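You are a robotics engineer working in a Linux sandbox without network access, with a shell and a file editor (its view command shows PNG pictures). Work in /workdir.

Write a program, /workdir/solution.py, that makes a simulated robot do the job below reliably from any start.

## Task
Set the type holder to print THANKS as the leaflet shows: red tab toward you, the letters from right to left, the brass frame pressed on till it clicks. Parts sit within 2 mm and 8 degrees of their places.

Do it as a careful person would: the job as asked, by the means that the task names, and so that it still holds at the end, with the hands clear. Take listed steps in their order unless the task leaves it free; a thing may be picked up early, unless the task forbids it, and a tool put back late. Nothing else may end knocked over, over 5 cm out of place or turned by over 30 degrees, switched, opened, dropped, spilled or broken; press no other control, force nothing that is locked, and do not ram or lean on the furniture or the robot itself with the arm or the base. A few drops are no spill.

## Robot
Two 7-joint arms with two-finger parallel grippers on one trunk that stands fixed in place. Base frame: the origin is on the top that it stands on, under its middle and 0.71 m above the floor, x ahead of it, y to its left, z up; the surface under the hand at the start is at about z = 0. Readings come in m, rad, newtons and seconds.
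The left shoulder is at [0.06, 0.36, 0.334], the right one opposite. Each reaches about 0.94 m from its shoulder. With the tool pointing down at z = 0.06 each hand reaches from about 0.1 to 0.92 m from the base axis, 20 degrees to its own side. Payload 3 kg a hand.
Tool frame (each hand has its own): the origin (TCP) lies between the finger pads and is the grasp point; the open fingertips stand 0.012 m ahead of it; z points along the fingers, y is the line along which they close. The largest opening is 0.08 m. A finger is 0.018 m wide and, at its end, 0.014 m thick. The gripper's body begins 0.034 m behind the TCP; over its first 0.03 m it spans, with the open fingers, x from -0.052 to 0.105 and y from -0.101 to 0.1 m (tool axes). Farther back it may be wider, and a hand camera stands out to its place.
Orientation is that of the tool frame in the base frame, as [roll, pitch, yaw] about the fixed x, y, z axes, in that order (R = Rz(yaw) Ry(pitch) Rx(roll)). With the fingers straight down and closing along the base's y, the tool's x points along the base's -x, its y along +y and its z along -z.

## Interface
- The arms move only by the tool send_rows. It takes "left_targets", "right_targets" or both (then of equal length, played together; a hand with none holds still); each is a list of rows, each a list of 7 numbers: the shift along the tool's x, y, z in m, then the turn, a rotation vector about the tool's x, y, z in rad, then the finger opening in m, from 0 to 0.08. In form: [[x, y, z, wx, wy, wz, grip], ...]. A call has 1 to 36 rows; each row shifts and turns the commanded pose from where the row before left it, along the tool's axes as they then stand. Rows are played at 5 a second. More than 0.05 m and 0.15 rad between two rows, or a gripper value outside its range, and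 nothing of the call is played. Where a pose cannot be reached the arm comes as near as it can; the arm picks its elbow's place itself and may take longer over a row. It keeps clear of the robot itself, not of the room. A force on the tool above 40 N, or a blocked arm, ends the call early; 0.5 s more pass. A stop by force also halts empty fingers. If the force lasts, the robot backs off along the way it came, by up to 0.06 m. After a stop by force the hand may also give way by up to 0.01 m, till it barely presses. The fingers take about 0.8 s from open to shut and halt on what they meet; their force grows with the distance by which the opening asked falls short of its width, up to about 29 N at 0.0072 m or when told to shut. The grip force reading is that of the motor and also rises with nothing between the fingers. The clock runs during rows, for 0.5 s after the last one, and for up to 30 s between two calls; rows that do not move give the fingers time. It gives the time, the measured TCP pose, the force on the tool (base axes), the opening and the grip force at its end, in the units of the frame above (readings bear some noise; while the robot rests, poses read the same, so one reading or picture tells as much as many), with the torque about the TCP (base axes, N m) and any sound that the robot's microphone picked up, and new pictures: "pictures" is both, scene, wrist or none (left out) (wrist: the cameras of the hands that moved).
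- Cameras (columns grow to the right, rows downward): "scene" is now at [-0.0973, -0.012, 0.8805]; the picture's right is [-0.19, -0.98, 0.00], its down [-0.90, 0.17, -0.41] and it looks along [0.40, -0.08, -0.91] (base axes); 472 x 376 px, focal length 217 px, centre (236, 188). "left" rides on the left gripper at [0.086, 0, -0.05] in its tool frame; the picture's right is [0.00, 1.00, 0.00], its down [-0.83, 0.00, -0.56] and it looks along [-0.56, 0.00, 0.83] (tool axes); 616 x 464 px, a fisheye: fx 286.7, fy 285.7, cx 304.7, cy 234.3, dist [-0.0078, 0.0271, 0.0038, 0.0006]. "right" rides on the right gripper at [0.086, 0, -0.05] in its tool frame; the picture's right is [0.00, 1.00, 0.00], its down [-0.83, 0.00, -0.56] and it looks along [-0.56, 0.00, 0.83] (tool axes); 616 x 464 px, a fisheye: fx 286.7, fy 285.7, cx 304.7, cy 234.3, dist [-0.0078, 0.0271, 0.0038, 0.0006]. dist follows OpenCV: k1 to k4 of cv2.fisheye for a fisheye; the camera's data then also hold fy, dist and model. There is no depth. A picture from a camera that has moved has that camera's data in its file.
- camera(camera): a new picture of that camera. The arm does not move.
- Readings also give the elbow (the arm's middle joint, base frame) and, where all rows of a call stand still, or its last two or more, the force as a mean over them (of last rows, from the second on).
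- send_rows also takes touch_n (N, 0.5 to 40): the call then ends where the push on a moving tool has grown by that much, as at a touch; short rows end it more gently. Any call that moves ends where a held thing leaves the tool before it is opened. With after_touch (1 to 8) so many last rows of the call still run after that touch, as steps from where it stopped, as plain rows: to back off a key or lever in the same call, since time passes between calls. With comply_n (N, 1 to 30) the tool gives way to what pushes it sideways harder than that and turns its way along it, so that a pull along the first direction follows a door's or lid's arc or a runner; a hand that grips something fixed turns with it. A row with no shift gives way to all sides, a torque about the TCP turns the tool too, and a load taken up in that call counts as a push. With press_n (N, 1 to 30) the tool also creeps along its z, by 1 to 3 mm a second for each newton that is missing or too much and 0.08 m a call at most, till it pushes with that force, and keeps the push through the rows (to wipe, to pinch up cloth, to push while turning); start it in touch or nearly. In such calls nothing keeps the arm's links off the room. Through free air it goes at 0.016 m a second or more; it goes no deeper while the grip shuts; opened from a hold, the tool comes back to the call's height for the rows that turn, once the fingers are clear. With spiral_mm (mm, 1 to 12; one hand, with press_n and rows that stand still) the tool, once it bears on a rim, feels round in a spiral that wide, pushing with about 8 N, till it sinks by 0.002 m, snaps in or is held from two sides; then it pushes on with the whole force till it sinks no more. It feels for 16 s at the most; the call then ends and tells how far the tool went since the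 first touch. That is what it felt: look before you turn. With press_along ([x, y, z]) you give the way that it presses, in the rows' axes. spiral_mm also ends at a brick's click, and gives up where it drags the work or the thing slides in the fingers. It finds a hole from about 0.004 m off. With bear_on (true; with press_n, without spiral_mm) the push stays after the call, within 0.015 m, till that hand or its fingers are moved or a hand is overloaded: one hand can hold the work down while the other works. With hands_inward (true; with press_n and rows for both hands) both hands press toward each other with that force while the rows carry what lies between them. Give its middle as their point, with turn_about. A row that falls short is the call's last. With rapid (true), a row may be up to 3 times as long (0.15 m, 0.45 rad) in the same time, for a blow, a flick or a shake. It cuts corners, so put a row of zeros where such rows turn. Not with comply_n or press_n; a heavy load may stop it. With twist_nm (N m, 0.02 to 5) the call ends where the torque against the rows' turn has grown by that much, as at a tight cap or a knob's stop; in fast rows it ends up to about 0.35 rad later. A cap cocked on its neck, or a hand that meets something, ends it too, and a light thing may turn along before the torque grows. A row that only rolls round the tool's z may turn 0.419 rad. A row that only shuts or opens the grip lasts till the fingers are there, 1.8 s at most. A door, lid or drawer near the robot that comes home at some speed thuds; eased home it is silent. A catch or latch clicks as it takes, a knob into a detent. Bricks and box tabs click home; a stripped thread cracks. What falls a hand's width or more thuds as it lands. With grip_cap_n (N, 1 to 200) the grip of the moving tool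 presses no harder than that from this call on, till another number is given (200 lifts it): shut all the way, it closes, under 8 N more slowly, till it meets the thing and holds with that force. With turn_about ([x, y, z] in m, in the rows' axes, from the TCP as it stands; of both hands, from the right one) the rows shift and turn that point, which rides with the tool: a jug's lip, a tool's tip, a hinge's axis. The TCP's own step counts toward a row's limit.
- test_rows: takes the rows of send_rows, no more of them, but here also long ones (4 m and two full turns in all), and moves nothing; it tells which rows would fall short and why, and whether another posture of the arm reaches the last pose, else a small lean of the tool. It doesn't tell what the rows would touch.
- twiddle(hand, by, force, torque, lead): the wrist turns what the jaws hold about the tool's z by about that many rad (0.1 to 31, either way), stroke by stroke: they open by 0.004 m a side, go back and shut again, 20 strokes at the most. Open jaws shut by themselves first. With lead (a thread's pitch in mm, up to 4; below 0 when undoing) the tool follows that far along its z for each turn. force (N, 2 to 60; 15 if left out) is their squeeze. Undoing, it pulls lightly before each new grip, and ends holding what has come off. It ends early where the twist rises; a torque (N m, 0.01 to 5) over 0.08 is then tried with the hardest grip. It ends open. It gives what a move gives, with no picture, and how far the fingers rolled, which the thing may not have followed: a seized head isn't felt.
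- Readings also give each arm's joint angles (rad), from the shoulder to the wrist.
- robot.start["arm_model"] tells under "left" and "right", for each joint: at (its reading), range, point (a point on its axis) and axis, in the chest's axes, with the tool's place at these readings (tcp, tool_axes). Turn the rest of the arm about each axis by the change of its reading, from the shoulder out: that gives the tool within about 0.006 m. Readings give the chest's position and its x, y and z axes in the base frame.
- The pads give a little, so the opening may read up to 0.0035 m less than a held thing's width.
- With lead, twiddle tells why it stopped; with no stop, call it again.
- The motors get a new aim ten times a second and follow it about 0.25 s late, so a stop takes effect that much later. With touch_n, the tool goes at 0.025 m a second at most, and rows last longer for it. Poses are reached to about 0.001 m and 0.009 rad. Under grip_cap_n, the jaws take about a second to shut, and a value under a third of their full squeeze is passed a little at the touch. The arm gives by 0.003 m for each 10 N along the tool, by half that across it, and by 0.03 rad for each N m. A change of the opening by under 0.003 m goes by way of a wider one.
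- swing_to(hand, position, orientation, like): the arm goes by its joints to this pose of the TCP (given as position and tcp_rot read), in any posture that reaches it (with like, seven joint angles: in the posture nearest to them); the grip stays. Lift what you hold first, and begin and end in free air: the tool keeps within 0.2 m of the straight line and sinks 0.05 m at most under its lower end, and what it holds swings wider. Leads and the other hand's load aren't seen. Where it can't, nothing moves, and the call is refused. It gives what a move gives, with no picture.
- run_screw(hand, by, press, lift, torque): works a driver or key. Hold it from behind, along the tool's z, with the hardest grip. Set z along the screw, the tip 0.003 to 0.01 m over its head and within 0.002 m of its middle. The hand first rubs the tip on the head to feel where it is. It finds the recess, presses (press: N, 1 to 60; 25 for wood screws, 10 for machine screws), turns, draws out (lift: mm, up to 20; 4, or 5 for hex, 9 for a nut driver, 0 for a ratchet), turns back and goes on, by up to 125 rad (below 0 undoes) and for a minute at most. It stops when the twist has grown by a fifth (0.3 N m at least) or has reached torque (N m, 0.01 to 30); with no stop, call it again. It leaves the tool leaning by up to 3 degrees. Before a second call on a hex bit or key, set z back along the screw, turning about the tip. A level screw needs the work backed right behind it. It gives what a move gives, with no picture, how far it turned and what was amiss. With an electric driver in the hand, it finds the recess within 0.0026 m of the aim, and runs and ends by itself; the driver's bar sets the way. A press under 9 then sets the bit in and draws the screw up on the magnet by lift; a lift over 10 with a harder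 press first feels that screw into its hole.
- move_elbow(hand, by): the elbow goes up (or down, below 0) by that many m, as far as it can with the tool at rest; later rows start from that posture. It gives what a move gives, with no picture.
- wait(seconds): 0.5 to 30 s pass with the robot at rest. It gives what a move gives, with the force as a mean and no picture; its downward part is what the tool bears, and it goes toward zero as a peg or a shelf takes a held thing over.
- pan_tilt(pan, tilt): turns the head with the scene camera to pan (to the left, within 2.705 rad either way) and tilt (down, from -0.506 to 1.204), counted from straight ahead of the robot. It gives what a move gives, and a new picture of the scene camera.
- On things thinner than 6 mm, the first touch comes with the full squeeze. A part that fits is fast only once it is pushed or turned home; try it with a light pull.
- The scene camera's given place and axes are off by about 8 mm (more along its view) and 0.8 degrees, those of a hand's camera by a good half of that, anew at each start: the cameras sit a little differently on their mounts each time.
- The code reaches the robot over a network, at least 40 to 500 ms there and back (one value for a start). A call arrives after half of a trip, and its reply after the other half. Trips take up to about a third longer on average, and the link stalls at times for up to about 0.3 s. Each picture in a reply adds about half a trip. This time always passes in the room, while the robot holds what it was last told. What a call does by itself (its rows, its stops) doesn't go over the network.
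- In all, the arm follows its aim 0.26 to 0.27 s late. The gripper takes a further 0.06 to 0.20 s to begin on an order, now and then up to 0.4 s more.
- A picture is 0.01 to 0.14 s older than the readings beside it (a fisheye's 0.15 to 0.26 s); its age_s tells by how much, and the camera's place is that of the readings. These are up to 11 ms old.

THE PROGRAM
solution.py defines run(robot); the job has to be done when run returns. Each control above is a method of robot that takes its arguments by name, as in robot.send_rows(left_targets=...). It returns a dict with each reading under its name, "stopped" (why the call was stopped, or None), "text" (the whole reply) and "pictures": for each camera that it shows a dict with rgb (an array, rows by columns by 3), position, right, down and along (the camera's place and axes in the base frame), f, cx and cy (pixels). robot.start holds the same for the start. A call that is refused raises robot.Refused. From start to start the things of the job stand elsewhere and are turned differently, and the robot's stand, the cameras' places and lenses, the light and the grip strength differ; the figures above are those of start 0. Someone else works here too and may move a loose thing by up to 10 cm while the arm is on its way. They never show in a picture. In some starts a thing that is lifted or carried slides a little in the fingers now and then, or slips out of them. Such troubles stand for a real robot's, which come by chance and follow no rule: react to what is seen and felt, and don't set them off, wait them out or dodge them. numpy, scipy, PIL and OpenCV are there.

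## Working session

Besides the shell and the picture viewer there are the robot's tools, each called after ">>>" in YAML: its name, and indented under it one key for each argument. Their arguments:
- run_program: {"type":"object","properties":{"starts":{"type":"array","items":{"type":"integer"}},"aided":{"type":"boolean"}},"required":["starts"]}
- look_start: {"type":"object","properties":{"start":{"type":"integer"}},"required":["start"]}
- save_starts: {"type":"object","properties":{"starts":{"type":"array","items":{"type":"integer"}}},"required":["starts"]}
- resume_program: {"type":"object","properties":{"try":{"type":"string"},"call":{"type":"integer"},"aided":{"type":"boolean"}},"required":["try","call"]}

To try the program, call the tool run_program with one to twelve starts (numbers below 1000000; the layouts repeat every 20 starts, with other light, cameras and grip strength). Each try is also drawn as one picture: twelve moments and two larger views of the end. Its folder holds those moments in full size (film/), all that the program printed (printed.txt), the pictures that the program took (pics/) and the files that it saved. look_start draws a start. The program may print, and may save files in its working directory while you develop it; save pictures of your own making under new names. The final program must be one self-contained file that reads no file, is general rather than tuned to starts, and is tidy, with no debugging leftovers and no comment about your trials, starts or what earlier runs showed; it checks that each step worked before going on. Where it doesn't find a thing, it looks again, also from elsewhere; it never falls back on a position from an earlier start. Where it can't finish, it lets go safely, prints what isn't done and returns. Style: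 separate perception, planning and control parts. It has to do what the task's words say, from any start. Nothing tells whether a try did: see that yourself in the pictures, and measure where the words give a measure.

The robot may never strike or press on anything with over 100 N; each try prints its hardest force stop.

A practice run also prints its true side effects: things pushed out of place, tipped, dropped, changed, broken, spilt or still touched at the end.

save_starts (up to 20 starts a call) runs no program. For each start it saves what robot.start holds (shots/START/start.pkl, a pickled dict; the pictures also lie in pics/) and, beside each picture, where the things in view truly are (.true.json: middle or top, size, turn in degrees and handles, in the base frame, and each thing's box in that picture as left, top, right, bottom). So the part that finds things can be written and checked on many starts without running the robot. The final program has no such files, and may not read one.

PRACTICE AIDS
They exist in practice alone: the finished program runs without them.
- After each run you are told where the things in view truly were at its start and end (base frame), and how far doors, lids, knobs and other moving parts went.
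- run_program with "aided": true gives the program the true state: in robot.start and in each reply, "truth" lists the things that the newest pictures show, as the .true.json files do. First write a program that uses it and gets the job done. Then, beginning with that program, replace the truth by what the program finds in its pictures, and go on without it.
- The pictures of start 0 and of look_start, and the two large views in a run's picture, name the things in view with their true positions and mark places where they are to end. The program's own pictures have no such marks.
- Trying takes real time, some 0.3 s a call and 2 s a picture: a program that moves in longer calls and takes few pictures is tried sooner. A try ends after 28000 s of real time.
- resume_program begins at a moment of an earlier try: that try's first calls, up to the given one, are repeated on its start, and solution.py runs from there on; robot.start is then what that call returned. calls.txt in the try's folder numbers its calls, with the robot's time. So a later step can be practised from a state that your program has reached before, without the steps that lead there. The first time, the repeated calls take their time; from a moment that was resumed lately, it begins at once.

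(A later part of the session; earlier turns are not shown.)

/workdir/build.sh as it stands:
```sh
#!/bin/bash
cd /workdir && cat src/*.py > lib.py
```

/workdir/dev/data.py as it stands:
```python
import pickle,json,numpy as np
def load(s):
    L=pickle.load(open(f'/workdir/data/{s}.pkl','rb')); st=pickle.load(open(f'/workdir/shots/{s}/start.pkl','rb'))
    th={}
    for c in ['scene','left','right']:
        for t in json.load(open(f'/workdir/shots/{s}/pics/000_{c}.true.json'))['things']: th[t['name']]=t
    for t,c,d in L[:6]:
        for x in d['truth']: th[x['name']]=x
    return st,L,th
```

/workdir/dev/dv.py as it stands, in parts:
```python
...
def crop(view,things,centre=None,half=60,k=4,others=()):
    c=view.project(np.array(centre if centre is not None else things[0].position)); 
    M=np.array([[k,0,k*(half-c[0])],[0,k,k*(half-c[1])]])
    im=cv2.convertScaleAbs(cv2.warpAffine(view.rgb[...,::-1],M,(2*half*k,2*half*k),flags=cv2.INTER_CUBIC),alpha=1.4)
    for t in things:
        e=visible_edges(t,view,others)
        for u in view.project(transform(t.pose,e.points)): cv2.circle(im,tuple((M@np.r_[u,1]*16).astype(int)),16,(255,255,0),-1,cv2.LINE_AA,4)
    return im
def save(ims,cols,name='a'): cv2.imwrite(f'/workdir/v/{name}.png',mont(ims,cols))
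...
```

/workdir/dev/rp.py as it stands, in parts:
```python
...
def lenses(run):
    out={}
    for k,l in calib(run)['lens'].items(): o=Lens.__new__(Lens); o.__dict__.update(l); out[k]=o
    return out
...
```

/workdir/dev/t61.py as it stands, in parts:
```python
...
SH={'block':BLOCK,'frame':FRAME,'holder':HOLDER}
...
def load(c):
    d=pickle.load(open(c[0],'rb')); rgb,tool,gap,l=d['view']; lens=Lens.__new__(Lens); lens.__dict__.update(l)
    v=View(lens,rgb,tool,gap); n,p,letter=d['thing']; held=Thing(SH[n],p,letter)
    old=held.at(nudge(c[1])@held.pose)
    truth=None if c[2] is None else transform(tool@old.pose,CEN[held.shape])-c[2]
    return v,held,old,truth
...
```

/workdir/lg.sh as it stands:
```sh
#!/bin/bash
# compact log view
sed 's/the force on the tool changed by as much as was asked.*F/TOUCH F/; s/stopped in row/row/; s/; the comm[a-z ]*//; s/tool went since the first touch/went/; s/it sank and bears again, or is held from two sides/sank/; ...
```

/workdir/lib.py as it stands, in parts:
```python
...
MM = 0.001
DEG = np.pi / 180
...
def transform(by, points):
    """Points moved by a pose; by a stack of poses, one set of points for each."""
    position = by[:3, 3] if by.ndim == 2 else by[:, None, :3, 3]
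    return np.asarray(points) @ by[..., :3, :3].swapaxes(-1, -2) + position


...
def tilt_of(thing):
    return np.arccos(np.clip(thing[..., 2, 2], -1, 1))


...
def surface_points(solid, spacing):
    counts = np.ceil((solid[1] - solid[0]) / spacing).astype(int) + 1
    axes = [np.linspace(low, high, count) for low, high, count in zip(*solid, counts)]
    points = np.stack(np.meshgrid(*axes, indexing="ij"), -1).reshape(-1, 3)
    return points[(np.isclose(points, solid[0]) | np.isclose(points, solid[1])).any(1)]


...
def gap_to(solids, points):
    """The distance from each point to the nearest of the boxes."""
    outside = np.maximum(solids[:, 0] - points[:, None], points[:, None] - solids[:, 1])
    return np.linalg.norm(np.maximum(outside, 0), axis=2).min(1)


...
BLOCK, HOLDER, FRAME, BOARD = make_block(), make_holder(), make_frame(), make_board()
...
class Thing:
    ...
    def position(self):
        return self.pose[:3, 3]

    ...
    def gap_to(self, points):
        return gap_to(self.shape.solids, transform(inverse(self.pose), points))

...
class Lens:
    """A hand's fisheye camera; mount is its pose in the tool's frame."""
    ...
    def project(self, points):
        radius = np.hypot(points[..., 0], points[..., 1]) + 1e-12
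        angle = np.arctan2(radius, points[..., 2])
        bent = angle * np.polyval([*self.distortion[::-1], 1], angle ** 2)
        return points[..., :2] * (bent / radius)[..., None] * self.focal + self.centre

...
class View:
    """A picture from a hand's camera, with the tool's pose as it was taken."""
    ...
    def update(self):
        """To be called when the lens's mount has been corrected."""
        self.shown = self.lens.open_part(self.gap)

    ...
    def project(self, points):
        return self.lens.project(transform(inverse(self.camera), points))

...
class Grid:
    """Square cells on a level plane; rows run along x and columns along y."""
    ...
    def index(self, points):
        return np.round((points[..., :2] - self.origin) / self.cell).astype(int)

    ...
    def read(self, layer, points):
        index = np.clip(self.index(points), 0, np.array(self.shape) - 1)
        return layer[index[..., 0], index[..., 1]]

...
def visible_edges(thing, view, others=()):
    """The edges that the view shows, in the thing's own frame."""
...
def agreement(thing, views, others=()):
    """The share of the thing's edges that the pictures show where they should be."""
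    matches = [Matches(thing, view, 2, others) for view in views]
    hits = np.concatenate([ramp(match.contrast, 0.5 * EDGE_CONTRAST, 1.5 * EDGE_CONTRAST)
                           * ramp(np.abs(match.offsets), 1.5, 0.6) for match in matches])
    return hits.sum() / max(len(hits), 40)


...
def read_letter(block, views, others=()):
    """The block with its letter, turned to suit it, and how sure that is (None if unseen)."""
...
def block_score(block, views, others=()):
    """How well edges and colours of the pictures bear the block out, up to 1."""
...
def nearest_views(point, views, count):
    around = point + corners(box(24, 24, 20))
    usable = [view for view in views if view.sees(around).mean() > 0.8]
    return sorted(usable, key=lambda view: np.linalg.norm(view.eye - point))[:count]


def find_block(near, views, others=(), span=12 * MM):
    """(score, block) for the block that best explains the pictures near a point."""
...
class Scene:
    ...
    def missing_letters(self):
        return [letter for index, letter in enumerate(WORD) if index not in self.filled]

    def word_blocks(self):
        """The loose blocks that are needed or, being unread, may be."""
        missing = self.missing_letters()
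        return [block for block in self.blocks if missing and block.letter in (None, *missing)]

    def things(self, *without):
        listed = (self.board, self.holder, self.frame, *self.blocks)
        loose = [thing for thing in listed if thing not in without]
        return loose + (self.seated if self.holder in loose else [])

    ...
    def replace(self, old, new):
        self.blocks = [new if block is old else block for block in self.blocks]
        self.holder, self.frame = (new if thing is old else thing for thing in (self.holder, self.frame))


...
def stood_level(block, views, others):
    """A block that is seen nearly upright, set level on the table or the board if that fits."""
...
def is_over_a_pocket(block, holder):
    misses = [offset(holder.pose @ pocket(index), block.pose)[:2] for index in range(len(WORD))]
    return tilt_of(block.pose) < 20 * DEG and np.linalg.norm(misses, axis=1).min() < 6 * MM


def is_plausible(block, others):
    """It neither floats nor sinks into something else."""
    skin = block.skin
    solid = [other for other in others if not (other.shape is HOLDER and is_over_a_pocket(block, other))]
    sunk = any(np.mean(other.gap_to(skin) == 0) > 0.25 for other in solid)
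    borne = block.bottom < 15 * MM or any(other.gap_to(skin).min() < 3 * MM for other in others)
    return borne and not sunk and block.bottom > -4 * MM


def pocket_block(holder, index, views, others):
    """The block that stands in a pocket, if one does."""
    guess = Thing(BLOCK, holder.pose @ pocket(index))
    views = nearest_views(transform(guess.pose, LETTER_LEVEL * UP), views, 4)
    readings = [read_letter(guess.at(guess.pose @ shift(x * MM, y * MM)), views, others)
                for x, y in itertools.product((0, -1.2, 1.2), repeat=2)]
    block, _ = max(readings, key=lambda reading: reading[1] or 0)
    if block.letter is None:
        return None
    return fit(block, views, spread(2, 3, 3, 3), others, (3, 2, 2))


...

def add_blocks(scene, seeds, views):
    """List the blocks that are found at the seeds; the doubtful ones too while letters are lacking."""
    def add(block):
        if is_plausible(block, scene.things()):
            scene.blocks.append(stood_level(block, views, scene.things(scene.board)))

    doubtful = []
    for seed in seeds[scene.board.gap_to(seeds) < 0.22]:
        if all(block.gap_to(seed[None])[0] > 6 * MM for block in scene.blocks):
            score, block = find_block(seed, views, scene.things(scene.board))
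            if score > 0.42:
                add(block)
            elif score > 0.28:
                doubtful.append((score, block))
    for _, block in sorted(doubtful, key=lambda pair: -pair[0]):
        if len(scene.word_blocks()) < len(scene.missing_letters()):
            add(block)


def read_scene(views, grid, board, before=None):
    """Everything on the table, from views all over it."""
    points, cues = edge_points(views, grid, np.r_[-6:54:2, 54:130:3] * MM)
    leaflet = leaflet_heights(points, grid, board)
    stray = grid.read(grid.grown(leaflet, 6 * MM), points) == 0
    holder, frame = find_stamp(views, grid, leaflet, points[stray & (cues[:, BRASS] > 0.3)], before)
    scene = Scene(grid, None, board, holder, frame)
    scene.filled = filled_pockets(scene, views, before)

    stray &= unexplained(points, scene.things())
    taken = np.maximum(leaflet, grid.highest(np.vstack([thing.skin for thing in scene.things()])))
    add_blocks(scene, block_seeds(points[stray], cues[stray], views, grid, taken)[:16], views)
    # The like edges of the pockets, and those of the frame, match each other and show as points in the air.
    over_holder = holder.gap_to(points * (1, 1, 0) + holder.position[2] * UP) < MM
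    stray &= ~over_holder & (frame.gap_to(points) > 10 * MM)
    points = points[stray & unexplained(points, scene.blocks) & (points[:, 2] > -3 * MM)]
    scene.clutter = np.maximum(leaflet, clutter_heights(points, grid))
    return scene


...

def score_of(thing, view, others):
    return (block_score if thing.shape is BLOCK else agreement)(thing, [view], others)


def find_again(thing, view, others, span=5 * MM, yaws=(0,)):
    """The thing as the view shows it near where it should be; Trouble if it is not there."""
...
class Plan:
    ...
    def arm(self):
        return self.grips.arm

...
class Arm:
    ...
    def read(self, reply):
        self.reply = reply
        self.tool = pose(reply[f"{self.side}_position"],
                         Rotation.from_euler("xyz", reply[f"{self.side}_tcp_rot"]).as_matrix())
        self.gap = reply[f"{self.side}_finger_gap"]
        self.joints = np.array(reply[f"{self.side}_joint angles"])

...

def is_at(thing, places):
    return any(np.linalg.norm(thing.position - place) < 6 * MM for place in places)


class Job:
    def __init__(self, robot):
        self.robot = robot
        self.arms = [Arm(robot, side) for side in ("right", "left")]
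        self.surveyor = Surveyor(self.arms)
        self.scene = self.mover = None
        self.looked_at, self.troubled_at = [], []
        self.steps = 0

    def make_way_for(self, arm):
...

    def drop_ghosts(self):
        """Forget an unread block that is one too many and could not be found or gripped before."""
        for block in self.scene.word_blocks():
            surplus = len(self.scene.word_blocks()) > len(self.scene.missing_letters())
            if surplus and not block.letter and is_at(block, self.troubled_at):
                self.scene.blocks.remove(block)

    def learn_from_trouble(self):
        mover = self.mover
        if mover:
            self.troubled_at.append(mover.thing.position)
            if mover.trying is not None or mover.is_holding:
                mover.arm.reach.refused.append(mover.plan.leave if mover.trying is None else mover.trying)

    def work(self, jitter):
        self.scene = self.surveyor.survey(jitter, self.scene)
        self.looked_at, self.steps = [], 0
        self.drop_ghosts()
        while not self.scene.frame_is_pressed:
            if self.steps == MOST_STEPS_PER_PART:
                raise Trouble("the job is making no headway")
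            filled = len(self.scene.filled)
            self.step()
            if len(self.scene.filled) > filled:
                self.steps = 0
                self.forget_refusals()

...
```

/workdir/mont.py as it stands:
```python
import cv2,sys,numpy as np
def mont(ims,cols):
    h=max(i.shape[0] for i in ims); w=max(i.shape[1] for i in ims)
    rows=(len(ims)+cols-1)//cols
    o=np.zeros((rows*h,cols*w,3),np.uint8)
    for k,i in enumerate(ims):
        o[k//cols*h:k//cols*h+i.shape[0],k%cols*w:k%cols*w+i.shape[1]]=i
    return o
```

```bash
cd /workdir/dev && cat > t68.py <<'E'
from dv import *
import multiprocessing as mp
def load_sv(p):
    d=pickle.load(open(p,'rb')); lenses=[]
    for l in d['lens']:
        o=Lens.__new__(Lens); o.__dict__.update(l); lenses.append(o)
    return [View(lenses[k],rgb,tool,gap) for k,rgb,tool,gap in d['views']],Thing(BOARD,d['board']),d['truth']
def scene_of(p,before=None):
    V,B,tr=load_sv(p); near,far=0.09,B.position[0]+0.38
    g=Grid(((near+far)/2,B.position[1]),((far-near)/2,0.37),1.5*MM)
    return V,read_scene(V,g,B,before),tr
def one(p):
    try: V,sc,tr=scene_of(p)
    except Trouble: return []
    T=[np.array(t['centre']) for n,t in tr.items() if 'block' in n]; out=[]
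    for b in sc.blocks:
        if b.letter: continue
        others=sc.things(b,sc.board); W=nearest_views(b.position,V,6)
        out.append((p[14:],min(np.linalg.norm(b.position-t) for t in T)>9*MM,round(block_score(b,W,others),2),round(agreement(b,W,others),2),round(b.bottom*1e3,1),round(tilt_of(b.pose)/DEG),round(min(o.gap_to(b.skin).min() for o in (sc.frame,sc.holder))*1e3,1)))
    return out
if __name__=='__main__':
    O=pickle.load(open('/tmp/t67.pkl','rb')); P=[p for p,B,g in O if g and 'start98/sv1' not in p]+[p for p,B,g in O if not g and '/058_' in p][:20]
    with mp.Pool(2) as pool: R=sum(pool.map(one,P,1),[])
    for r in R:
        if r[1]: print('GHOST',r)
    real=sorted([r for r in R if not r[1]],key=lambda r:r[2]); print(len(real),[r[2] for r in real])
    for r in real[:8]: print(r)
E
time OMP_NUM_THREADS=1 python t68.py
```

```text
GHOST ('040_start80/sv3.pkl', np.True_, np.float64(0.47), np.float64(0.47), np.float64(14.0), 95, np.float64(0.0))
GHOST ('040_start80/sv5.pkl', np.True_, np.float64(0.47), np.float64(0.47), np.float64(15.8), 97, np.float64(0.0))
GHOST ('040_start82/sv3.pkl', np.True_, np.float64(0.49), np.float64(0.49), np.float64(12.0), 94, np.float64(0.0))
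GHOST ('041_start91/sv3.pkl', np.True_, np.float64(0.45), np.float64(0.45), np.float64(5.9), 94, np.float64(0.0))
GHOST ('041_start91/sv4.pkl', np.True_, np.float64(0.36), np.float64(0.36), np.float64(9.0), 95, np.float64(0.0))
GHOST ('041_start91/sv5.pkl', np.True_, np.float64(0.48), np.float64(0.48), np.float64(7.0), 88, np.float64(0.0))
GHOST ('041_start93/sv3.pkl', np.True_, np.float64(0.55), np.float64(0.55), np.float64(13.2), 95, np.float64(0.0))
GHOST ('041_start94/sv6.pkl', np.True_, np.float64(0.51), np.float64(0.51), np.float64(5.4), 92, np.float64(0.0))
GHOST ('041_start98/sv5.pkl', np.True_, np.float64(0.55), np.float64(0.55), np.float64(15.0), 97, np.float64(0.0))
GHOST ('041_start99/sv3.pkl', np.True_, np.float64(0.54), np.float64(0.54), np.float64(7.3), 93, np.float64(0.0))
GHOST ('041_start99/sv3.pkl', np.True_, np.float64(0.55), np.float64(0.55), np.float64(8.5), 94, np.float64(0.0))
GHOST ('043_start98/sv3.pkl', np.True_, np.float64(0.5), np.float64(0.5), np.float64(13.7), 93, np.float64(0.0))
GHOST ('058_start11/sv3.pkl', np.True_, np.float64(0.5), np.float64(0.5), np.float64(7.3), 93, np.float64(0.0))
GHOST ('058_start14/sv.pkl', np.True_, np.float64(0.48), np.float64(0.48), np.float64(4.1), 94, np.float64(0.0))
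35 [np.float64(0.69), np.float64(0.71), np.float64(0.72), np.float64(0.73), np.float64(0.73), np.float64(0.74), np.float64(0.74), np.float64(0.75), np.float64(0.75), np.float64(0.76), np.float64(0.77), np.float64(0.77), np.float64(0.77), np.float64(0.78), np.float64(0.79), np.float64(0.79), np.float64(0.79), np.float64(0.8), np.float64(0.8), np.float64(0.8), np.float64(0.81), np.float64(0.81), np.float64(0.82), np.float64(0.83), np.float64(0.83), np.float64(0.83), np.float64(0.83), np.float64(0.84), np.float64(0.85), np.float64(0.86), np.float64(0.88), np.float64(0.89), np.float64(0.89), np.float64(0.9), np.float64(0.9)]
('058_start11/sv.pkl', np.False_, np.float64(0.69), np.float64(0.69), np.float64(-2.5), 95, np.float64(103.4))
('041_start94/sv6.pkl', np.False_, np.float64(0.71), np.float64(0.71), np.float64(17.9), 114, np.float64(0.0))
('058_start13/sv2.pkl', np.False_, np.float64(0.72), np.float64(0.81), np.float64(-1.1), 103, np.float64(156.1))
('032_start59/sv2.pkl', np.False_, np.float64(0.73), np.float64(0.93), np.float64(22.1), 8, np.float64(0.0))
('058_start14/sv.pkl', np.False_, np.float64(0.73), np.float64(0.82), np.float64(-0.0), 104, np.float64(71.2))
('041_start91/sv3.pkl', np.False_, np.float64(0.74), np.float64(0.82), np.float64(-0.6), 179, np.float64(77.8))
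('058_start11/sv3.pkl', np.False_, np.float64(0.74), np.float64(0.9), np.float64(-0.4), 180, np.float64(74.7))
('040_start80/sv5.pkl', np.False_, np.float64(0.75), np.float64(0.82), np.float64(2.0), 93, np.float64(75.1))
real	5m40.269s
user	11m3.610s
sys	0m3.446s
```

```bash
cd /workdir/dev && cat > t69.py <<'E'
from dv import *
O=pickle.load(open('/tmp/t67.pkl','rb')); G={}
for p,B,g in O: G.setdefault(os.path.dirname(p),[]).extend(np.array(x[:3],float) for x in g)
seen=set(); gh=[]; re=[]
for d in G:
    for f in sorted(glob.glob(d+'/p*.pkl')):
        s=pickle.load(open(f,'rb')); oth=[Thing(BOARD,s['board']),Thing(HOLDER,s['holder']),Thing(FRAME,s['frame'])]
        for p,l in s['blocks']:
            key=(d,*np.round(p[:3,3]*1e3))
            if key in seen: continue
            seen.add(key); b=Thing(BLOCK,p,l); sk=b.skin
            fr=[float(np.mean(o.gap_to(sk)==0)) if not (o.shape is HOLDER and is_over_a_pocket(b,o)) else 0 for o in oth]
            inner=transform(b.pose,surface_points(BLOCK.solids[1]+np.array([[3,3,-9],[-3,-3,-3]])*MM,1.5*MM))
            deep=float(np.mean(np.any([o.gap_to(inner)==0 for o in oth if not (o.shape is HOLDER and is_over_a_pocket(b,o))],0)))
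            (gh if any(np.linalg.norm(p[:3,3]*1e3-x)<3 for x in G[d]) else re).append((round(deep,2),round(sum(fr),2),np.round(fr,2).tolist(),d[14:],l,round(tilt_of(p)/DEG)))
for g in gh: print('ghost',g)
print(len(re)); [print(r) for r in sorted(re,key=lambda r:-r[0])[:6]]; [print(r) for r in sorted(re,key=lambda r:-r[1])[:4]]
E
OMP_NUM_THREADS=1 python t69.py
```

```text
ghost (0.4, 0.24, [0.0, 0.24, 0.0], '032_start59', None, 93)
ghost (0.0, 0.08, [0.0, 0.07, 0.01], '040_start80', None, 95)
ghost (0.0, 0.1, [0.0, 0.06, 0.04], '040_start80', None, 97)
ghost (0.0, 0.13, [0.0, 0.07, 0.06], '040_start82', None, 94)
ghost (0.02, 0.25, [0.12, 0.07, 0.05], '041_start91', None, 94)
ghost (0.0, 0.11, [0.0, 0.07, 0.04], '041_start93', None, 95)
ghost (0.1, 0.35, [0.23, 0.06, 0.05], '041_start99', None, 93)
ghost (0.0, 0.17, [0.05, 0.07, 0.05], '041_start99', None, 94)
ghost (0.0, 0.1, [0.0, 0.07, 0.03], '043_start98', None, 94)
ghost (0.01, 0.26, [0.14, 0.07, 0.05], '058_start11', None, 93)
ghost (0.0, 0.13, [0.0, 0.07, 0.07], '058_start11', None, 101)
ghost (0.07, 0.3, [0.16, 0.06, 0.08], '058_start14', None, 94)
1054
(0.18, 0.21, [0.0, 0.21, 0.0], '040_start88', 'H', 53)
(0.13, 0.22, [0.0, 0.22, 0.0], '040_start88', None, 130)
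(0.08, 0.22, [0.0, 0.22, 0.0], '041_start91', None, 116)
(0.03, 0.21, [0.0, 0.21, 0.0], '032_start59', None, 99)
(0.02, 0.19, [0.19, 0.0, 0.0], '034_start66', None, 160)
(0.01, 0.2, [0.0, 0.2, 0.0], '032_start59', None, 101)
(0.13, 0.22, [0.0, 0.22, 0.0], '040_start88', None, 130)
(0.08, 0.22, [0.0, 0.22, 0.0], '041_start91', None, 116)
(0.03, 0.21, [0.0, 0.21, 0.0], '032_start59', None, 99)
(0.18, 0.21, [0.0, 0.21, 0.0], '040_start88', 'H', 53)
```

```bash
cd /workdir/dev && cat > t70.py <<'E'
from t68 import *
fb=lib.find_block
def fb2(seed,views,others,*a):
    s,b=fb(seed,views,others,*a)
    if b: print('seed',(seed*1e3).round(),'score %.2f'%s,'bs %.2f'%block_score(b,nearest_views(b.position,views,6),others),b.letter,(b.position*1e3).round(),'t%.0f'%(tilt_of(b.pose)/DEG),'bottom %.0f'%(b.bottom*1e3))
    return s,b
lib.find_block=fb2
for k in (4,5):
    V,sc,tr=scene_of(f'/workdir/runs/058_start11/sv{k}.pkl'); print([(b.letter,(b.position*1e3).round().tolist()) for b in sc.blocks])
W=nearest_views(np.array([.4,.042,.03]),V,6); save([crop(v,[],[.4,.042,.03],50,4) for v in W],3)
E
OMP_NUM_THREADS=1 python t70.py
```

```text
seed [398.  42.  42.] score 0.70 bs 0.77 None [403.  41.  42.] t90 bottom 32
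seed [329.  36.  29.] score 0.90 bs 0.90 E [330.  40.  24.] t0 bottom 12
seed [ 295. -141.   15.] score 0.65 bs 0.58 K [ 292. -145.   11.] t0 bottom -1
seed [391. -26.  30.] score 0.86 bs 0.86 L [393. -20.  24.] t1 bottom 12
seed [353. -14.  28.] score 0.89 bs 0.90 A [353. -13.  24.] t1 bottom 12
seed [340. -81.  28.] score 0.90 bs 0.90 S [341. -80.  24.] t0 bottom 12
seed [253. -33.  37.] score 0.82 bs 0.91 None [250. -49.  34.] t1 bottom 22
seed [205. -45.  16.] score 0.43 bs 0.48 None [196. -48.  16.] t75 bottom -3
[('E', [330.0, 40.0, 24.0]), ('K', [292.0, -145.0, 12.0]), ('L', [393.0, -20.0, 24.0]), ('A', [353.0, -13.0, 24.0]), ('S', [341.0, -80.0, 24.0])]
seed [398.  43.  42.] score 0.76 bs 0.84 None [402.  40.  42.] t89 bottom 32
seed [328.  36.  29.] score 0.88 bs 0.88 E [330.  40.  24.] t0 bottom 12
seed [389. -26.  29.] score 0.77 bs 0.77 L [393. -18.  24.] t9 bottom 11
seed [353. -14.  29.] score 0.91 bs 0.91 A [353. -13.  24.] t1 bottom 12
seed [346. -95.  28.] score 0.88 bs 0.88 S [347. -96.  24.] t0 bottom 12
seed [ 296. -143.   16.] score 0.42 bs 0.42 K [ 292. -145.   11.] t1 bottom -1
seed [229.   4.  59.] score 0.29 bs 0.32 None [220.   4.  62.] t104 bottom 46
[('E', [330.0, 40.0, 24.0]), ('L', [393.0, -18.0, 24.0]), ('A', [353.0, -13.0, 24.0]), ('S', [347.0, -96.0, 24.0]), ('K', [292.0, -145.0, 12.0])]
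```

View /workdir/v/a.png

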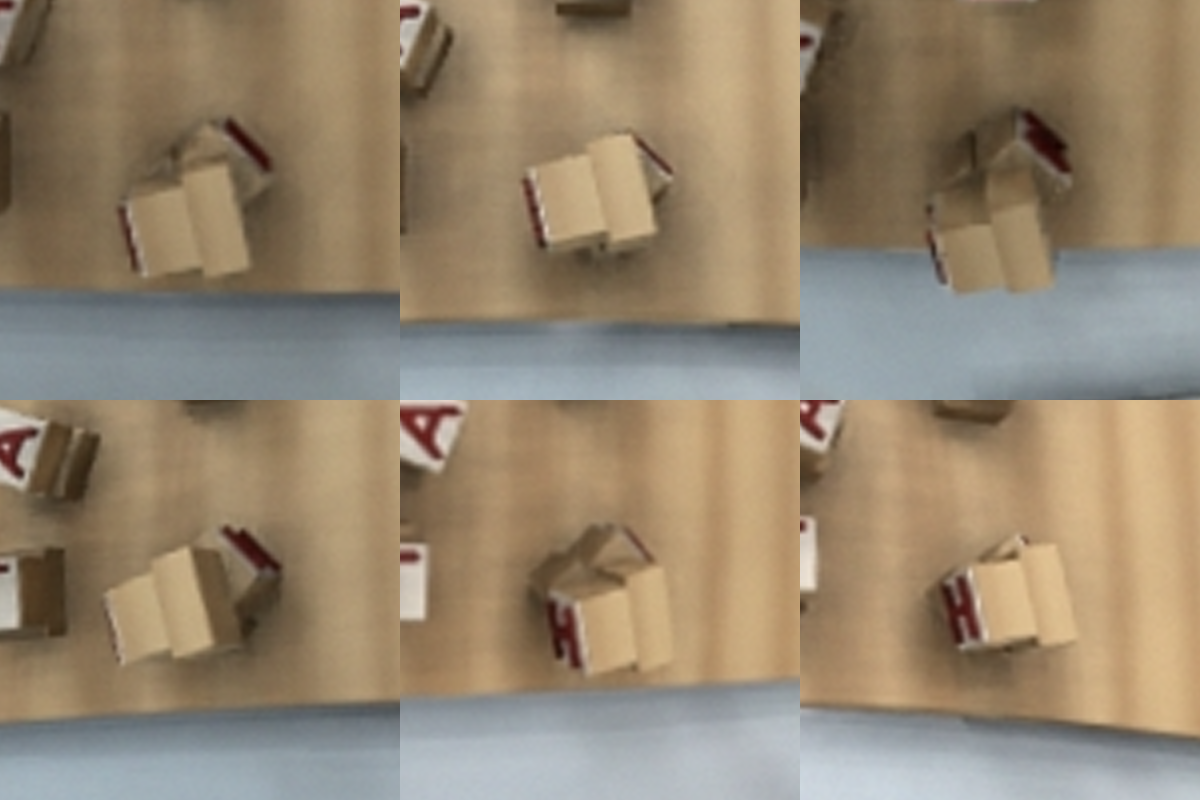

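```bash
cd /workdir && python - <<'E'
p='src/h_scene.py'; s=open(p).read()
a=s.index('def is_plausible(block, others):'); b=s.index('def pocket_block(')
s=s[:a]+'''def is_sunk(block, others):
    skin = block.skin
    solid = [other for other in others if not (other.shape is HOLDER and is_over_a_pocket(block, other))]
    return block.bottom < -4 * MM or any(np.mean(other.gap_to(skin) == 0) > 0.25 for other in solid)


def is_borne(block, others):
    return block.bottom < 15 * MM or any(other.gap_to(block.skin).min() < 3 * MM for other in others)


'''+s[b:]
a=s.index('def add_blocks('); b=s.index('def read_scene(')
s=s[:a]+'''def add_blocks(scene, seeds, views):
    """List the blocks that are found at the seeds; the doubtful ones too while letters are lacking."""
    def add(block):
        if not is_sunk(block, scene.things()):
            scene.blocks.append(stood_level(block, views, scene.things(scene.board)))

    def is_clear(score, block):
        if block.letter and score > 0.42 and is_borne(block, scene.things()):
            return True
        return block_score(block, nearest_views(block.position, views, 6), scene.things(scene.board)) > 0.64

    doubtful = []
    for seed in seeds[scene.board.gap_to(seeds) < 0.22]:
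        if all(block.gap_to(seed[None])[0] > 6 * MM for block in scene.blocks):
            score, block = find_block(seed, views, scene.things(scene.board))
            if score > 0.28 and is_clear(score, block):
                add(block)
            elif score > 0.28:
                doubtful.append((score, block))
    for _, block in sorted(doubtful, key=lambda pair: -pair[0]):
        if len(scene.word_blocks()) < len(scene.missing_letters()) and is_borne(block, scene.things()):
            add(block)


'''+s[b:]
open(p,'w').write(s)
p='src/n_job.py'; s=open(p).read()
a=s.index('    def drop_ghosts(self):'); b=s.index('    def work(self')
s=s[:a]+'''    def learn_from_trouble(self):
        """Shun the tool pose at which things went wrong."""
        mover = self.mover
        if mover and (mover.trying is not None or mover.is_holding):
            mover.arm.reach.refused.append(mover.plan.leave if mover.trying is None else mover.trying)

'''+s[b:]
s=s.replace('''        self.drop_ghosts()
''','').replace('''        self.looked_at, self.troubled_at = [], []
        self.steps = 0
''','''        self.looked_at, self.steps = [], 0
''')
s=s.replace('''def is_at(thing, places):
    return any(np.linalg.norm(thing.position - place) < 6 * MM for place in places)


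''','''def is_at(thing, places):
    return any(np.linalg.norm(thing.position - place) < 6 * MM for place in places)


''')
open(p,'w').write(s)
E
./build.sh; awk 'length>110' lib.py; grep -n "troubled_at\|is_plausible" lib.py
for s in 10 13 15 18; do echo == $s; ./lg.sh 058_start$s 200 | grep -B3 -A2 "TROUBLE the block" | grep -v test: ; done
cd dev; cat > t71.py <<'E'
from t68 import *
def chk(p):
    try: V,sc,tr=scene_of(p)
    except Trouble as t: return p[14:],'TROUBLE',str(t)
    T={n.split()[1].upper():np.array(t['centre']) for n,t in tr.items() if 'block' in n}
    listed=sc.blocks+sc.seated
    ghosts=[(b.letter,(b.position*1e3).round().tolist()) for b in sc.blocks if min(np.linalg.norm(b.position-t) for t in T.values())>9*MM]
    missed=[k for k,t in T.items() if min(np.linalg.norm(b.position-t) for b in listed)>9*MM]
    return p[14:],ghosts,missed
if __name__=='__main__':
    O=pickle.load(open('/tmp/t67.pkl','rb'))
    P=[p for p,B,g in O if g and 'start98/sv1' not in p]+sorted(glob.glob('/workdir/runs/05[08]_*/sv.pkl'))+sorted(glob.glob('/workdir/runs/039_*/sv.pkl'))+['/workdir/runs/058_start11/sv5.pkl']+sorted(glob.glob('/workdir/runs/058_start15/sv[234].pkl'))
    with mp.Pool(2) as pool:
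        for r in pool.imap(chk,list(dict.fromkeys(P))):
            if r[1] or r[2]: print(r,flush=True)
    print(len(P))
E
(OMP_NUM_THREADS=1 python t71.py > /tmp/t71.txt 2>&1 &)
```

```text
== 10
[76 138s]   v4 again holder 0.98 [0.2,0.1,0] [0,0,-0.2] truth type hol [4.8,-0.1,0] tilt 0
[76 138s]   pocket 0 ('T',(0.7))
[83 155s] PLAN block H tilt0 left c0.7 w20/32 y-84p-0>y-90p0 SEAT
[84 156s] TROUBLE the block is not where it was
[84 156s]   v5 again block FAILED truth letter h [-65.1,-1.4,0] tilt 0
[112 211s] SCENE filled {0} holder [299.8,-40.3,33.9] -90.0 frame [222.7,-40.4,26.5] t0 E@380,-10,24t0 N@504,76,12t0 A@444,99,23t13 H@451,-117,24t0 K@514,-9,12t0 L@443,-70,24t0 S@274,-152,24t0
== 13
[55 89s] SCENE filled set() holder [317.6,85.9,33.9] -91.9 frame [240.6,88.4,26.5] t0 None@396,242,12t102 K@512,-9,17t34 None@459,294,13t102 E@399,113,24t0 A@504,277,12t0 S@392,-16,24t0 L@460,51,24t0 
[59 125s] PLAN block T tilt0 right c0.7 w20/32 y88p-0>y-2p0 SEAT
[60 126s] TROUBLE the block is not where it was
[60 126s]   v1 again block FAILED truth letter e [4.0,42.3,0] tilt 0
[88 178s] SCENE filled set() holder [317.6,85.9,33.9] -91.9 frame [240.5,88.4,26.4] t0 K@512,-9,17t34 None@395,242,12t102 E@398,113,24t0 None@460,294,12t103 S@392,-16,24t0 L@460,51,24t0 A@504,277,12t0
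== 15
[154 340s]   v14 again holder 0.90 [-0.2,-0.2,0] [0,0,0] truth type hol [4.6,0,0] tilt 0
[154 340s]   pocket 1 ('H',(1.5))
[158 346s] PLAN block A tilt0 left c1.6 w20/32 y43p-0>y-90p0 SEAT
[159 348s] TROUBLE the block is not where it was
[159 348s]   v15 again block FAILED truth letter l [58.0,41.9,-12.0] tilt 0
[188 413s] SCENE filled {0,1} holder [299.9,-90.1,34.1] -90.2 frame [223.0,-90.3,26.5] t0 E@380,-60,24t0 N@385,59,12t0 L@443,-120,24t0 A@535,9,12t0 K@522,-152,12t0 S@357,-209,24t0
[192 450s] PLAN block A tilt0 left c1.1 w20/32 y-137p45>y-195p45 lean0 rest0 at [454.7,-180.5] later 0.7
[193 452s] TROUBLE the block is not where it was
[193 452s]   v16 again block FAILED truth letter a [-0.1,-0.1,0] tilt 0
[221 513s] SCENE filled {0,1} holder [299.9,-90.0,34.0] -90.2 frame [223.0,-90.0,26.5] t0 E@380,-60,24t0 L@443,-120,24t0 N@385,59,12t0 S@357,-209,24t0 A@535,9,12t0 K@522,-152,12t0
[225 544s] PLAN block A tilt0 left c1.0 w20/32 y-137p45>y-195p45 lean0 rest0 at [439.2,-180.3] later 0.7
[226 546s] TROUBLE the block is not where it was
[226 546s]   v17 again block FAILED truth letter a [-0.2,-0.2,0] tilt 0
[254 605s] SCENE filled {0,1} holder [299.9,-90.0,34.0] -90.2 frame [223.0,-90.2,26.5] t0 E@380,-60,24t0 N@385,59,12t0 L@443,-120,24t0 S@357,-209,24t0 A@535,9,12t0 K@522,-152,12t0
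== 18
[70 172s]   v3 again block 0.86 [0.5,0.5,2.3] [0.1,1.0,0.1] truth letter t [0.5,0.3,0] tilt 103
[79 191s]   >> row 16 (right hand): TOUCH F [[0.4,-0.9,0.6]]
[82 196s]   v4 again block 0.62 [-0.1,11.3,0] [0,0,0.6] truth letter t [1.7,-0.8,-0.1] tilt 0
[88 218s] TROUBLE the block is not where it was
[88 218s]   v5 again block FAILED truth letter t [50.7,-15.8,-0.1] tilt 0
[94 235s] PLAN block None tilt0 right c0.0 w20/32 y136p0>y15p0 lean0 rest0 at [364.6,100.0] later 0.7
[95 237s] TROUBLE the block is not where it was
[95 237s]   v6 again block FAILED truth letter t [50.7,-15.8,-0.1] tilt 0
[123 299s] SCENE filled set() holder [299.9,10.0,34.1] -90.0 frame [222.8,9.9,26.6] t0 None@446,-144,11t87 S@497,18,17t33 E@380,40,24t0 H@422,95,24t0 T@397,-72,24t0 L@443,-20,24t0 N@392,-115,24t0 K@29
```

```bash
cd /workdir/dev && cat > t72.py <<'E'
from t61 import *
ims=[]
for n in (16,17,18):
    d=pickle.load(open(f'/workdir/runs/058_start15/v{n:03d}_again.pkl','rb')); rgb,tool,gap,l=d['view']; lens=Lens.__new__(Lens); lens.__dict__.update(l)
    v=View(lens,rgb,tool,gap); t=Thing(SH[d['thing'][0]],*d['thing'][1:]); others=[Thing(SH[o[0]],*o[1:]) for o in d['others']]
    print(n,'gap',gap,'edges',len(visible_edges(t,v,others).points),'score',block_score(t,[v],others),agreement(t,[v],others),'px',v.project(t.position))
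    im=cv2.convertScaleAbs(rgb[...,::-1],alpha=1.3); im[v.shown<.5]//=2
    cv2.circle(im,tuple(v.project(t.position).astype(int)),30,(255,255,0),1); ims.append(cv2.resize(im,None,fx=.8,fy=.8))
save(ims,3)
E
OMP_NUM_THREADS=1 python t72.py; cd ..; ./lg.sh 058_start15 200 | grep -A8 "^\[254" | grep -v test:
```

```text
16 gap 0.0317 edges 131 score 0.3562054167024729 0.8691532501520033 px [297.604 327.569]
17 gap 0.0317 edges 131 score 0.15833550407161895 0.8997211525742758 px [298.558 336.386]
18 gap 0.0322 edges 131 score 0.45571533326528835 0.9283660881388555 px [298.194 312.407]
[254 605s] SCENE filled {0,1} holder [299.9,-90.0,34.0] -90.2 frame [223.0,-90.2,26.5] t0 E@380,-60,24t0 N@385,59,12t0 L@443,-120,24t0 S@357,-209,24t0 A@535,9,12t0 K@522,-152,12t0
[258 634s] PLAN block A tilt0 left c1.1 w20/32 y-137p40>y-195p40 lean0 rest0 at [454.6,-180.5] later 0.7
[259 636s]   v18 again block 0.44 [0,0.1,0] [0,0,0.4] truth letter a [0,-0.2,0] tilt 0
[271 656s]   >> row 15 (left hand): TOUCH F [[0.2,0.1,1.6]]
[274 661s]   v19 again block 0.92 [-3.3,0.9,0] [0,0,-0.2] truth letter a [-0.3,0.2,-0.1] tilt 0
[278 668s] PLAN block A tilt0 left c0.7 w20/32 y-15p0>y-90p0 SEAT
[279 670s]   v20 again block 0.83 [0.5,-0.1,0] [0,0,-0.3] truth letter a [0.2,0,-0.1] tilt 0
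[287 684s]   v21 held 0.92 [0.1,0,-0.4] [0,-0.1,0] gap 19.4 truth letter a [0.5,-0.2,0.7] tilt 0
[287 684s]   v22 again holder 0.91 [0.2,0,0] [0,0,0.1] truth type hol [4.9,-0.2,0] tilt 0
```

View /workdir/v/a.png

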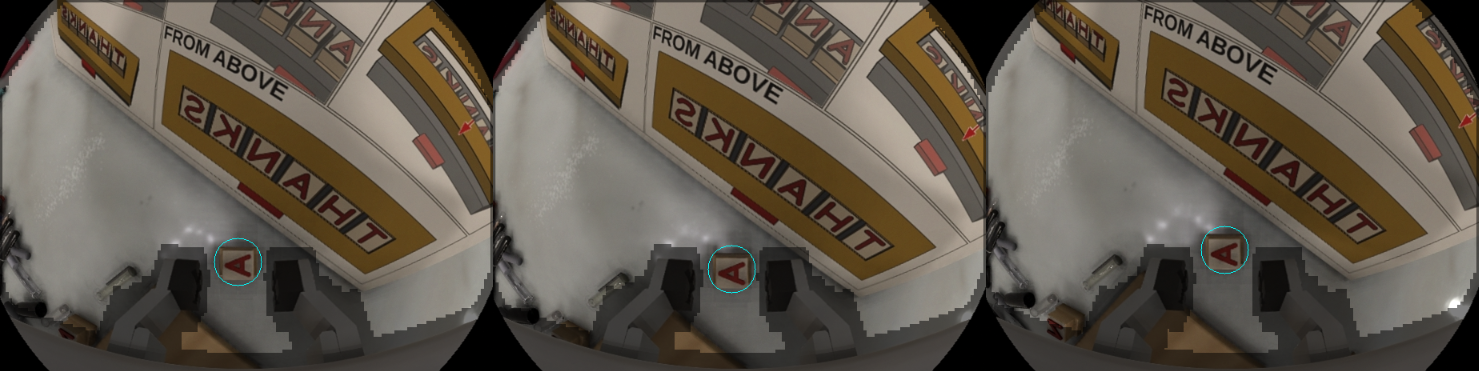

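```bash
cd /workdir && python - <<'E'
p='src/hh_tracking.py'; s=open(p).read()
old='''def score_of(thing, view, others):
    return (block_score if thing.shape is BLOCK else agreement)(thing, [view], others)
'''
new='''def score_of(thing, view, others):
    """How well the view bears the thing out; a block has to show its letter or else its wood."""
    shows_letter = thing.letter and read_letter(thing, [view], others)[0].letter == thing.letter
    return (block_score if thing.shape is BLOCK and not shows_letter else agreement)(thing, [view], others)
'''
assert old in s; open(p,'w').write(s.replace(old,new))
E
./build.sh; awk 'length>110' lib.py; cd dev; cat > t73.py <<'E'
from t61 import *
n=0; low=[]
for f in sorted(glob.glob('/workdir/runs/0[45]*/log.txt')):
    for l in open(f):
        m=re.search(r'v(\d+) again block (\S+) .*?truth (.{8}) (\[.*?\]) tilt',l)
        if not m or (m[2]!='FAILED' and float(m[2])>0.55): continue
        d=pickle.load(open(f[:-7]+f'v{int(m[1]):03d}_again.pkl','rb')); rgb,tool,gap,ln=d['view']; lens=Lens.__new__(Lens); lens.__dict__.update(ln)
        v=View(lens,rgb,tool,gap); t=Thing(SH[d['thing'][0]],*d['thing'][1:]); others=[Thing(SH[o[0]],*o[1:]) for o in d['others']]
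        try: r=find_again(t,v,others,*d['a'],**d['k']); s='%.2f'%score_of(r,v,others)
        except Trouble: s='FAILED'
        n+=1; dist=np.linalg.norm(ast.literal_eval(m[4]))
        if (s=='FAILED')!=(m[2]=='FAILED') or (s=='FAILED' and dist<4): print(f[14:-8],m[1],t.letter,'t%.0f'%(tilt_of(t.pose)/DEG),m[2],'->',s,'truth dist %.1f'%dist)
print(n)
E
OMP_NUM_THREADS=1 python t73.py; cat /tmp/t71.txt
```

```text
042_start20 21 N t0 FAILED -> FAILED truth dist 0.9
042_start22 2 T t0 FAILED -> FAILED truth dist 2.5
058_start11 9 None t101 FAILED -> FAILED truth dist 2.9
058_start15 16 A t0 FAILED -> 0.88 truth dist 0.1
058_start15 17 A t0 FAILED -> 0.91 truth dist 0.3
59
('032_start59/sv2.pkl', [], ['T', 'H', 'N'])
```

```bash
cd /workdir; ./lg.sh 042_start20 170 | grep -B4 -A3 "v21 again" | grep -v test:; ./lg.sh 042_start22 170 | grep -B4 -A3 "v2 again" | grep -v test:; while pgrep -f t71.py >/dev/null; do sleep 5; done; cat /tmp/t71.txt
```

```text
[249 525s]   loose shut gap 19.7 force 11.1 [-1.0,-0.5,-0.2]
[250 527s]   loose held gap 19.7 force 10.9 opening 38
[253 534s]   >> row 14 (right hand): TOUCH F [[0.2,1.2,0.7]]
[256 537s] TROUBLE the block is not where it was
[256 537s]   v21 again block FAILED truth letter n [0.9,0,-0.1] tilt 0
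[285 595s] SCENE filled {0,1,2} holder [234.1,-52.1,34.0] -86.1 frame [157.6,-57.6,26.5] t0 None@298,110,10t91 N@365,31,24t11 E@312,-17,24t0 L@379,-72,24t0 S@460,-132,12t
[289 618s] PLAN block N tilt11 left c0.7 w20/32 y-65p-2>y-86p0 SEAT
[290 620s]   v22 again block 0.66 [0.2,-0.1,0] [-0.5,-2.3,-6.5] truth letter n [-2.5,-1.0,0.3] tilt 0
[65 131s]   loose shut gap 19.9 force 10.2 [-0.3,-0.3,0.2]
[66 133s]   loose held gap 19.9 force 10.0 opening 38
[69 139s]   >> row 16 (right hand): TOUCH F [[-1.1,-0.9,0.2]]
[72 143s] TROUBLE the block is not where it was
[72 143s]   v2 again block FAILED truth letter t [2.5,0.2,-0.2] tilt 0
[100 198s] SCENE filled set() holder [249.9,59.8,34.0] -90.0 frame [172.8,59.7,26.5] t0 None@310,-98,13t102 E@330,90,24t0 S@325,21,24t0 A@469,182,12t0 T@402,105,24t0 H@47
[104 224s] PLAN block T tilt0 right c0.7 w20/32 y35p0>y180p0 SEAT
[105 226s]   v3 again block 0.85 [0.8,-0.6,0] [0,0,0.5] truth letter t [-0.1,1.0,0] tilt 0
Still running in the background as job /tmp/bash_jobs.1000/17d4720158ca (pid 15857).
```

```bash
cat /tmp/t71.txt; ps aux | grep -c "[p]ython t71"; ps aux | grep "[t]71" | cut -c1-150 | head
```

```text
('032_start59/sv2.pkl', [], ['T', 'H', 'N'])
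('040_start80/sv5.pkl', [(None, [201.0, -103.0, 29.0])], ['S'])
('041_start91/sv3.pkl', [(None, [212.0, -47.0, 21.0])], ['T'])
('041_start91/sv4.pkl', [(None, [203.0, 13.0, 25.0])], ['T'])
('041_start91/sv5.pkl', [(None, [214.0, -56.0, 18.0])], ['T'])
('041_start93/sv3.pkl', [(None, [280.0, 114.0, 28.0])], ['A'])
('058_start11/sv4.pkl', [], ['N'])
('058_start11/sv5.pkl', [], ['N'])
52
0
```

```bash
cd /workdir/dev && cat > t74.py <<'E'
from t68 import *
def chk(a):
    p,k=a; out=[p]; run,sv=p.split('/'); idx=int(sv[2:-4])
    out.append([l for l in open(f'/workdir/runs/{run}/log.txt') if 'SCENE' in l][idx-1].strip()[:330])
    tr=pickle.load(open('/workdir/runs/'+p,'rb'))['truth']; t=[t for n,t in tr.items() if n.startswith('letter '+k.lower())][0]; out.append(f"truth {k} {t['centre']} tilt {t.get('tilt')}")
    fb=lib.find_block
    def fb2(seed,views,others,*a):
        s,b=fb(seed,views,others,*a)
        if b and (np.linalg.norm(b.position-t['centre'])<.02 or not b.letter): out.append('   score %.2f bs %.2f %s %s t%.0f sunk %s'%(s,block_score(b,nearest_views(b.position,views,6),others),b.letter,(b.position*1e3).round(),tilt_of(b.pose)/DEG,is_sunk(b,others)))
        return s,b
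    lib.find_block=fb2; V,sc,_=scene_of('/workdir/runs/'+p); lib.find_block=fb; out.append(f'filled {sc.filled}')
    return '\n'.join(out)
if __name__=='__main__':
    with mp.Pool(2) as pool:
        for r in pool.imap(chk,[('040_start80/sv5.pkl','S'),('041_start91/sv3.pkl','T'),('041_start91/sv5.pkl','T'),('041_start93/sv3.pkl','A')]): print(r)
E
OMP_NUM_THREADS=1 timeout 400 python t74.py
```

```text
040_start80/sv5.pkl
[229 496s] SCENE filled set() holder [235.2, -52.4, 34.2] -86.1 frame [157.7, -57.4, 26.5] t0 None@298,111,13t93 None@248,-101,46t90 E@313,-17,24t0 N@468,-80,12t0 A@457,-25,12t0 L@380,-72,24t0 H@222,-178,24t0 None@201,-103,29t97
truth S [0.46, -0.132, 0.014] tilt 0
   score 0.63 bs 0.75 None [298. 111.  13.] t93 sunk False
   score 0.77 bs 0.86 None [ 248. -101.   46.] t90 sunk False
   score 0.41 bs 0.41 S [ 460. -132.   13.] t1 sunk False
   score 0.43 bs 0.47 None [ 201. -103.   29.] t97 sunk False
filled set()
041_start91/sv3.pkl
[144 303s] SCENE filled set() holder [250.1, 10.1, 34.0] -90.0 frame [172.9, 10.0, 26.5] t0 None@371,159,15t97 None@196,-165,15t179 E@330,40,24t0 L@393,-20,24t0 A@353,-13,24t0 S@341,-80,24t0 None@212,-47,21t94 K@292,-145,12t0
truth T [0.248, -0.049, 0.04] tilt 62
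   score 0.72 bs 0.80 None [371. 159.  15.] t97 sunk False
   score 0.68 bs 0.75 None [250. -49.  38.] t167 sunk True
   score 0.66 bs 0.74 None [ 196. -165.   15.] t179 sunk False
   score 0.40 bs 0.45 None [212. -47.  21.] t94 sunk False
   score 0.52 bs 0.58 None [186.  83.  15.] t177 sunk True
   score 0.53 bs 0.59 None [186.  83.  15.] t177 sunk True
filled set()
041_start91/sv5.pkl
[229 528s] SCENE filled set() holder [250.2, 10.1, 34.0] -90.0 frame [173.1, 10.2, 26.5] t0 None@371,159,16t97 L@393,-20,24t0 E@330,40,24t0 A@353,-13,24t0 S@341,-80,24t0 H@498,-26,12t0 None@214,-56,18t88 K@292,-145,12t0
truth T [0.248, -0.049, 0.04] tilt 62
   score 0.67 bs 0.75 None [251. -48.  38.] t167 sunk True
   score 0.74 bs 0.83 None [371. 159.  16.] t97 sunk False
   score 0.40 bs 0.44 None [195.  14.  13.] t97 sunk True
   score 0.43 bs 0.48 None [214. -56.  18.] t88 sunk False
filled set()
041_start93/sv3.pkl
[164 353s] SCENE filled {0} holder [317.4, 86.1, 34.0] -91.8 frame [240.3, 88.6, 26.5] t0 None@421,346,13t102 K@512,-9,17t34 E@399,114,24t0 None@413,198,28t179 L@460,51,24t0 S@392,-15,24t0 None@280,114,28t95
truth A [0.504, 0.277, 0.014] tilt 0
   score 0.69 bs 0.77 None [421. 346.  13.] t102 sunk False
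   score 0.42 bs 0.42 A [504. 277.  12.] t1 sunk False
   score 0.68 bs 0.76 None [413. 198.  28.] t179 sunk False
   score 0.48 bs 0.53 None [255. 163.  12.] t167 sunk True
   score 0.50 bs 0.55 None [280. 114.  28.] t95 sunk False
   score 0.36 bs 0.40 None [256.  65.   6.] t18 sunk True
filled {0}
```

```bash
cd /workdir && python - <<'E'
p='src/h_scene.py'; s=open(p).read()
old=s[s.index('    def is_clear(score, block):'):s.index('    doubtful = []')]
new='''    def is_clear(block):
        if block.letter and is_borne(block, scene.things()):
            return True
        return block_score(block, nearest_views(block.position, views, 6), scene.things(scene.board)) > 0.64

'''
s=s.replace(old,new).replace('is_clear(score, block)','is_clear(block)')
open(p,'w').write(s)
E
./build.sh; cd dev; cat > t75.py <<'E'
from t71 import *
if __name__=='__main__':
    P=['/workdir/runs/040_start80/sv5.pkl','/workdir/runs/041_start93/sv3.pkl']+sorted(glob.glob('/workdir/runs/034_*/sv.pkl'))+sorted(glob.glob('/workdir/runs/04[01]_*/sv.pkl'))+sorted(glob.glob('/workdir/runs/058_*/sv2.pkl'))+sorted(glob.glob('/workdir/runs/050_*/sv2.pkl'))
    P=list(dict.fromkeys(P))[:56]
    with mp.Pool(2) as pool:
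        for r in pool.imap(chk,P):
            if r[1] or r[2]: print(r,flush=True)
    print('done',len(P))
E
OMP_NUM_THREADS=1 python t75.py > /tmp/t75.txt 2>&1; cat /tmp/t75.txt
```

```text
('058_start16/sv2.pkl', 'TROUBLE', 'the holder is not to be seen')
('058_start19/sv2.pkl', [], ['K'])
('058_start9/sv2.pkl', 'TROUBLE', 'the holder is not to be seen')
('050_start1/sv2.pkl', [], ['H'])
('050_start4/sv2.pkl', [], ['H', 'N'])
('050_start6/sv2.pkl', 'TROUBLE', 'the holder is not to be seen')
('050_start7/sv2.pkl', [('S', [573.0, 194.0, 39.0])], [])
done 52
```

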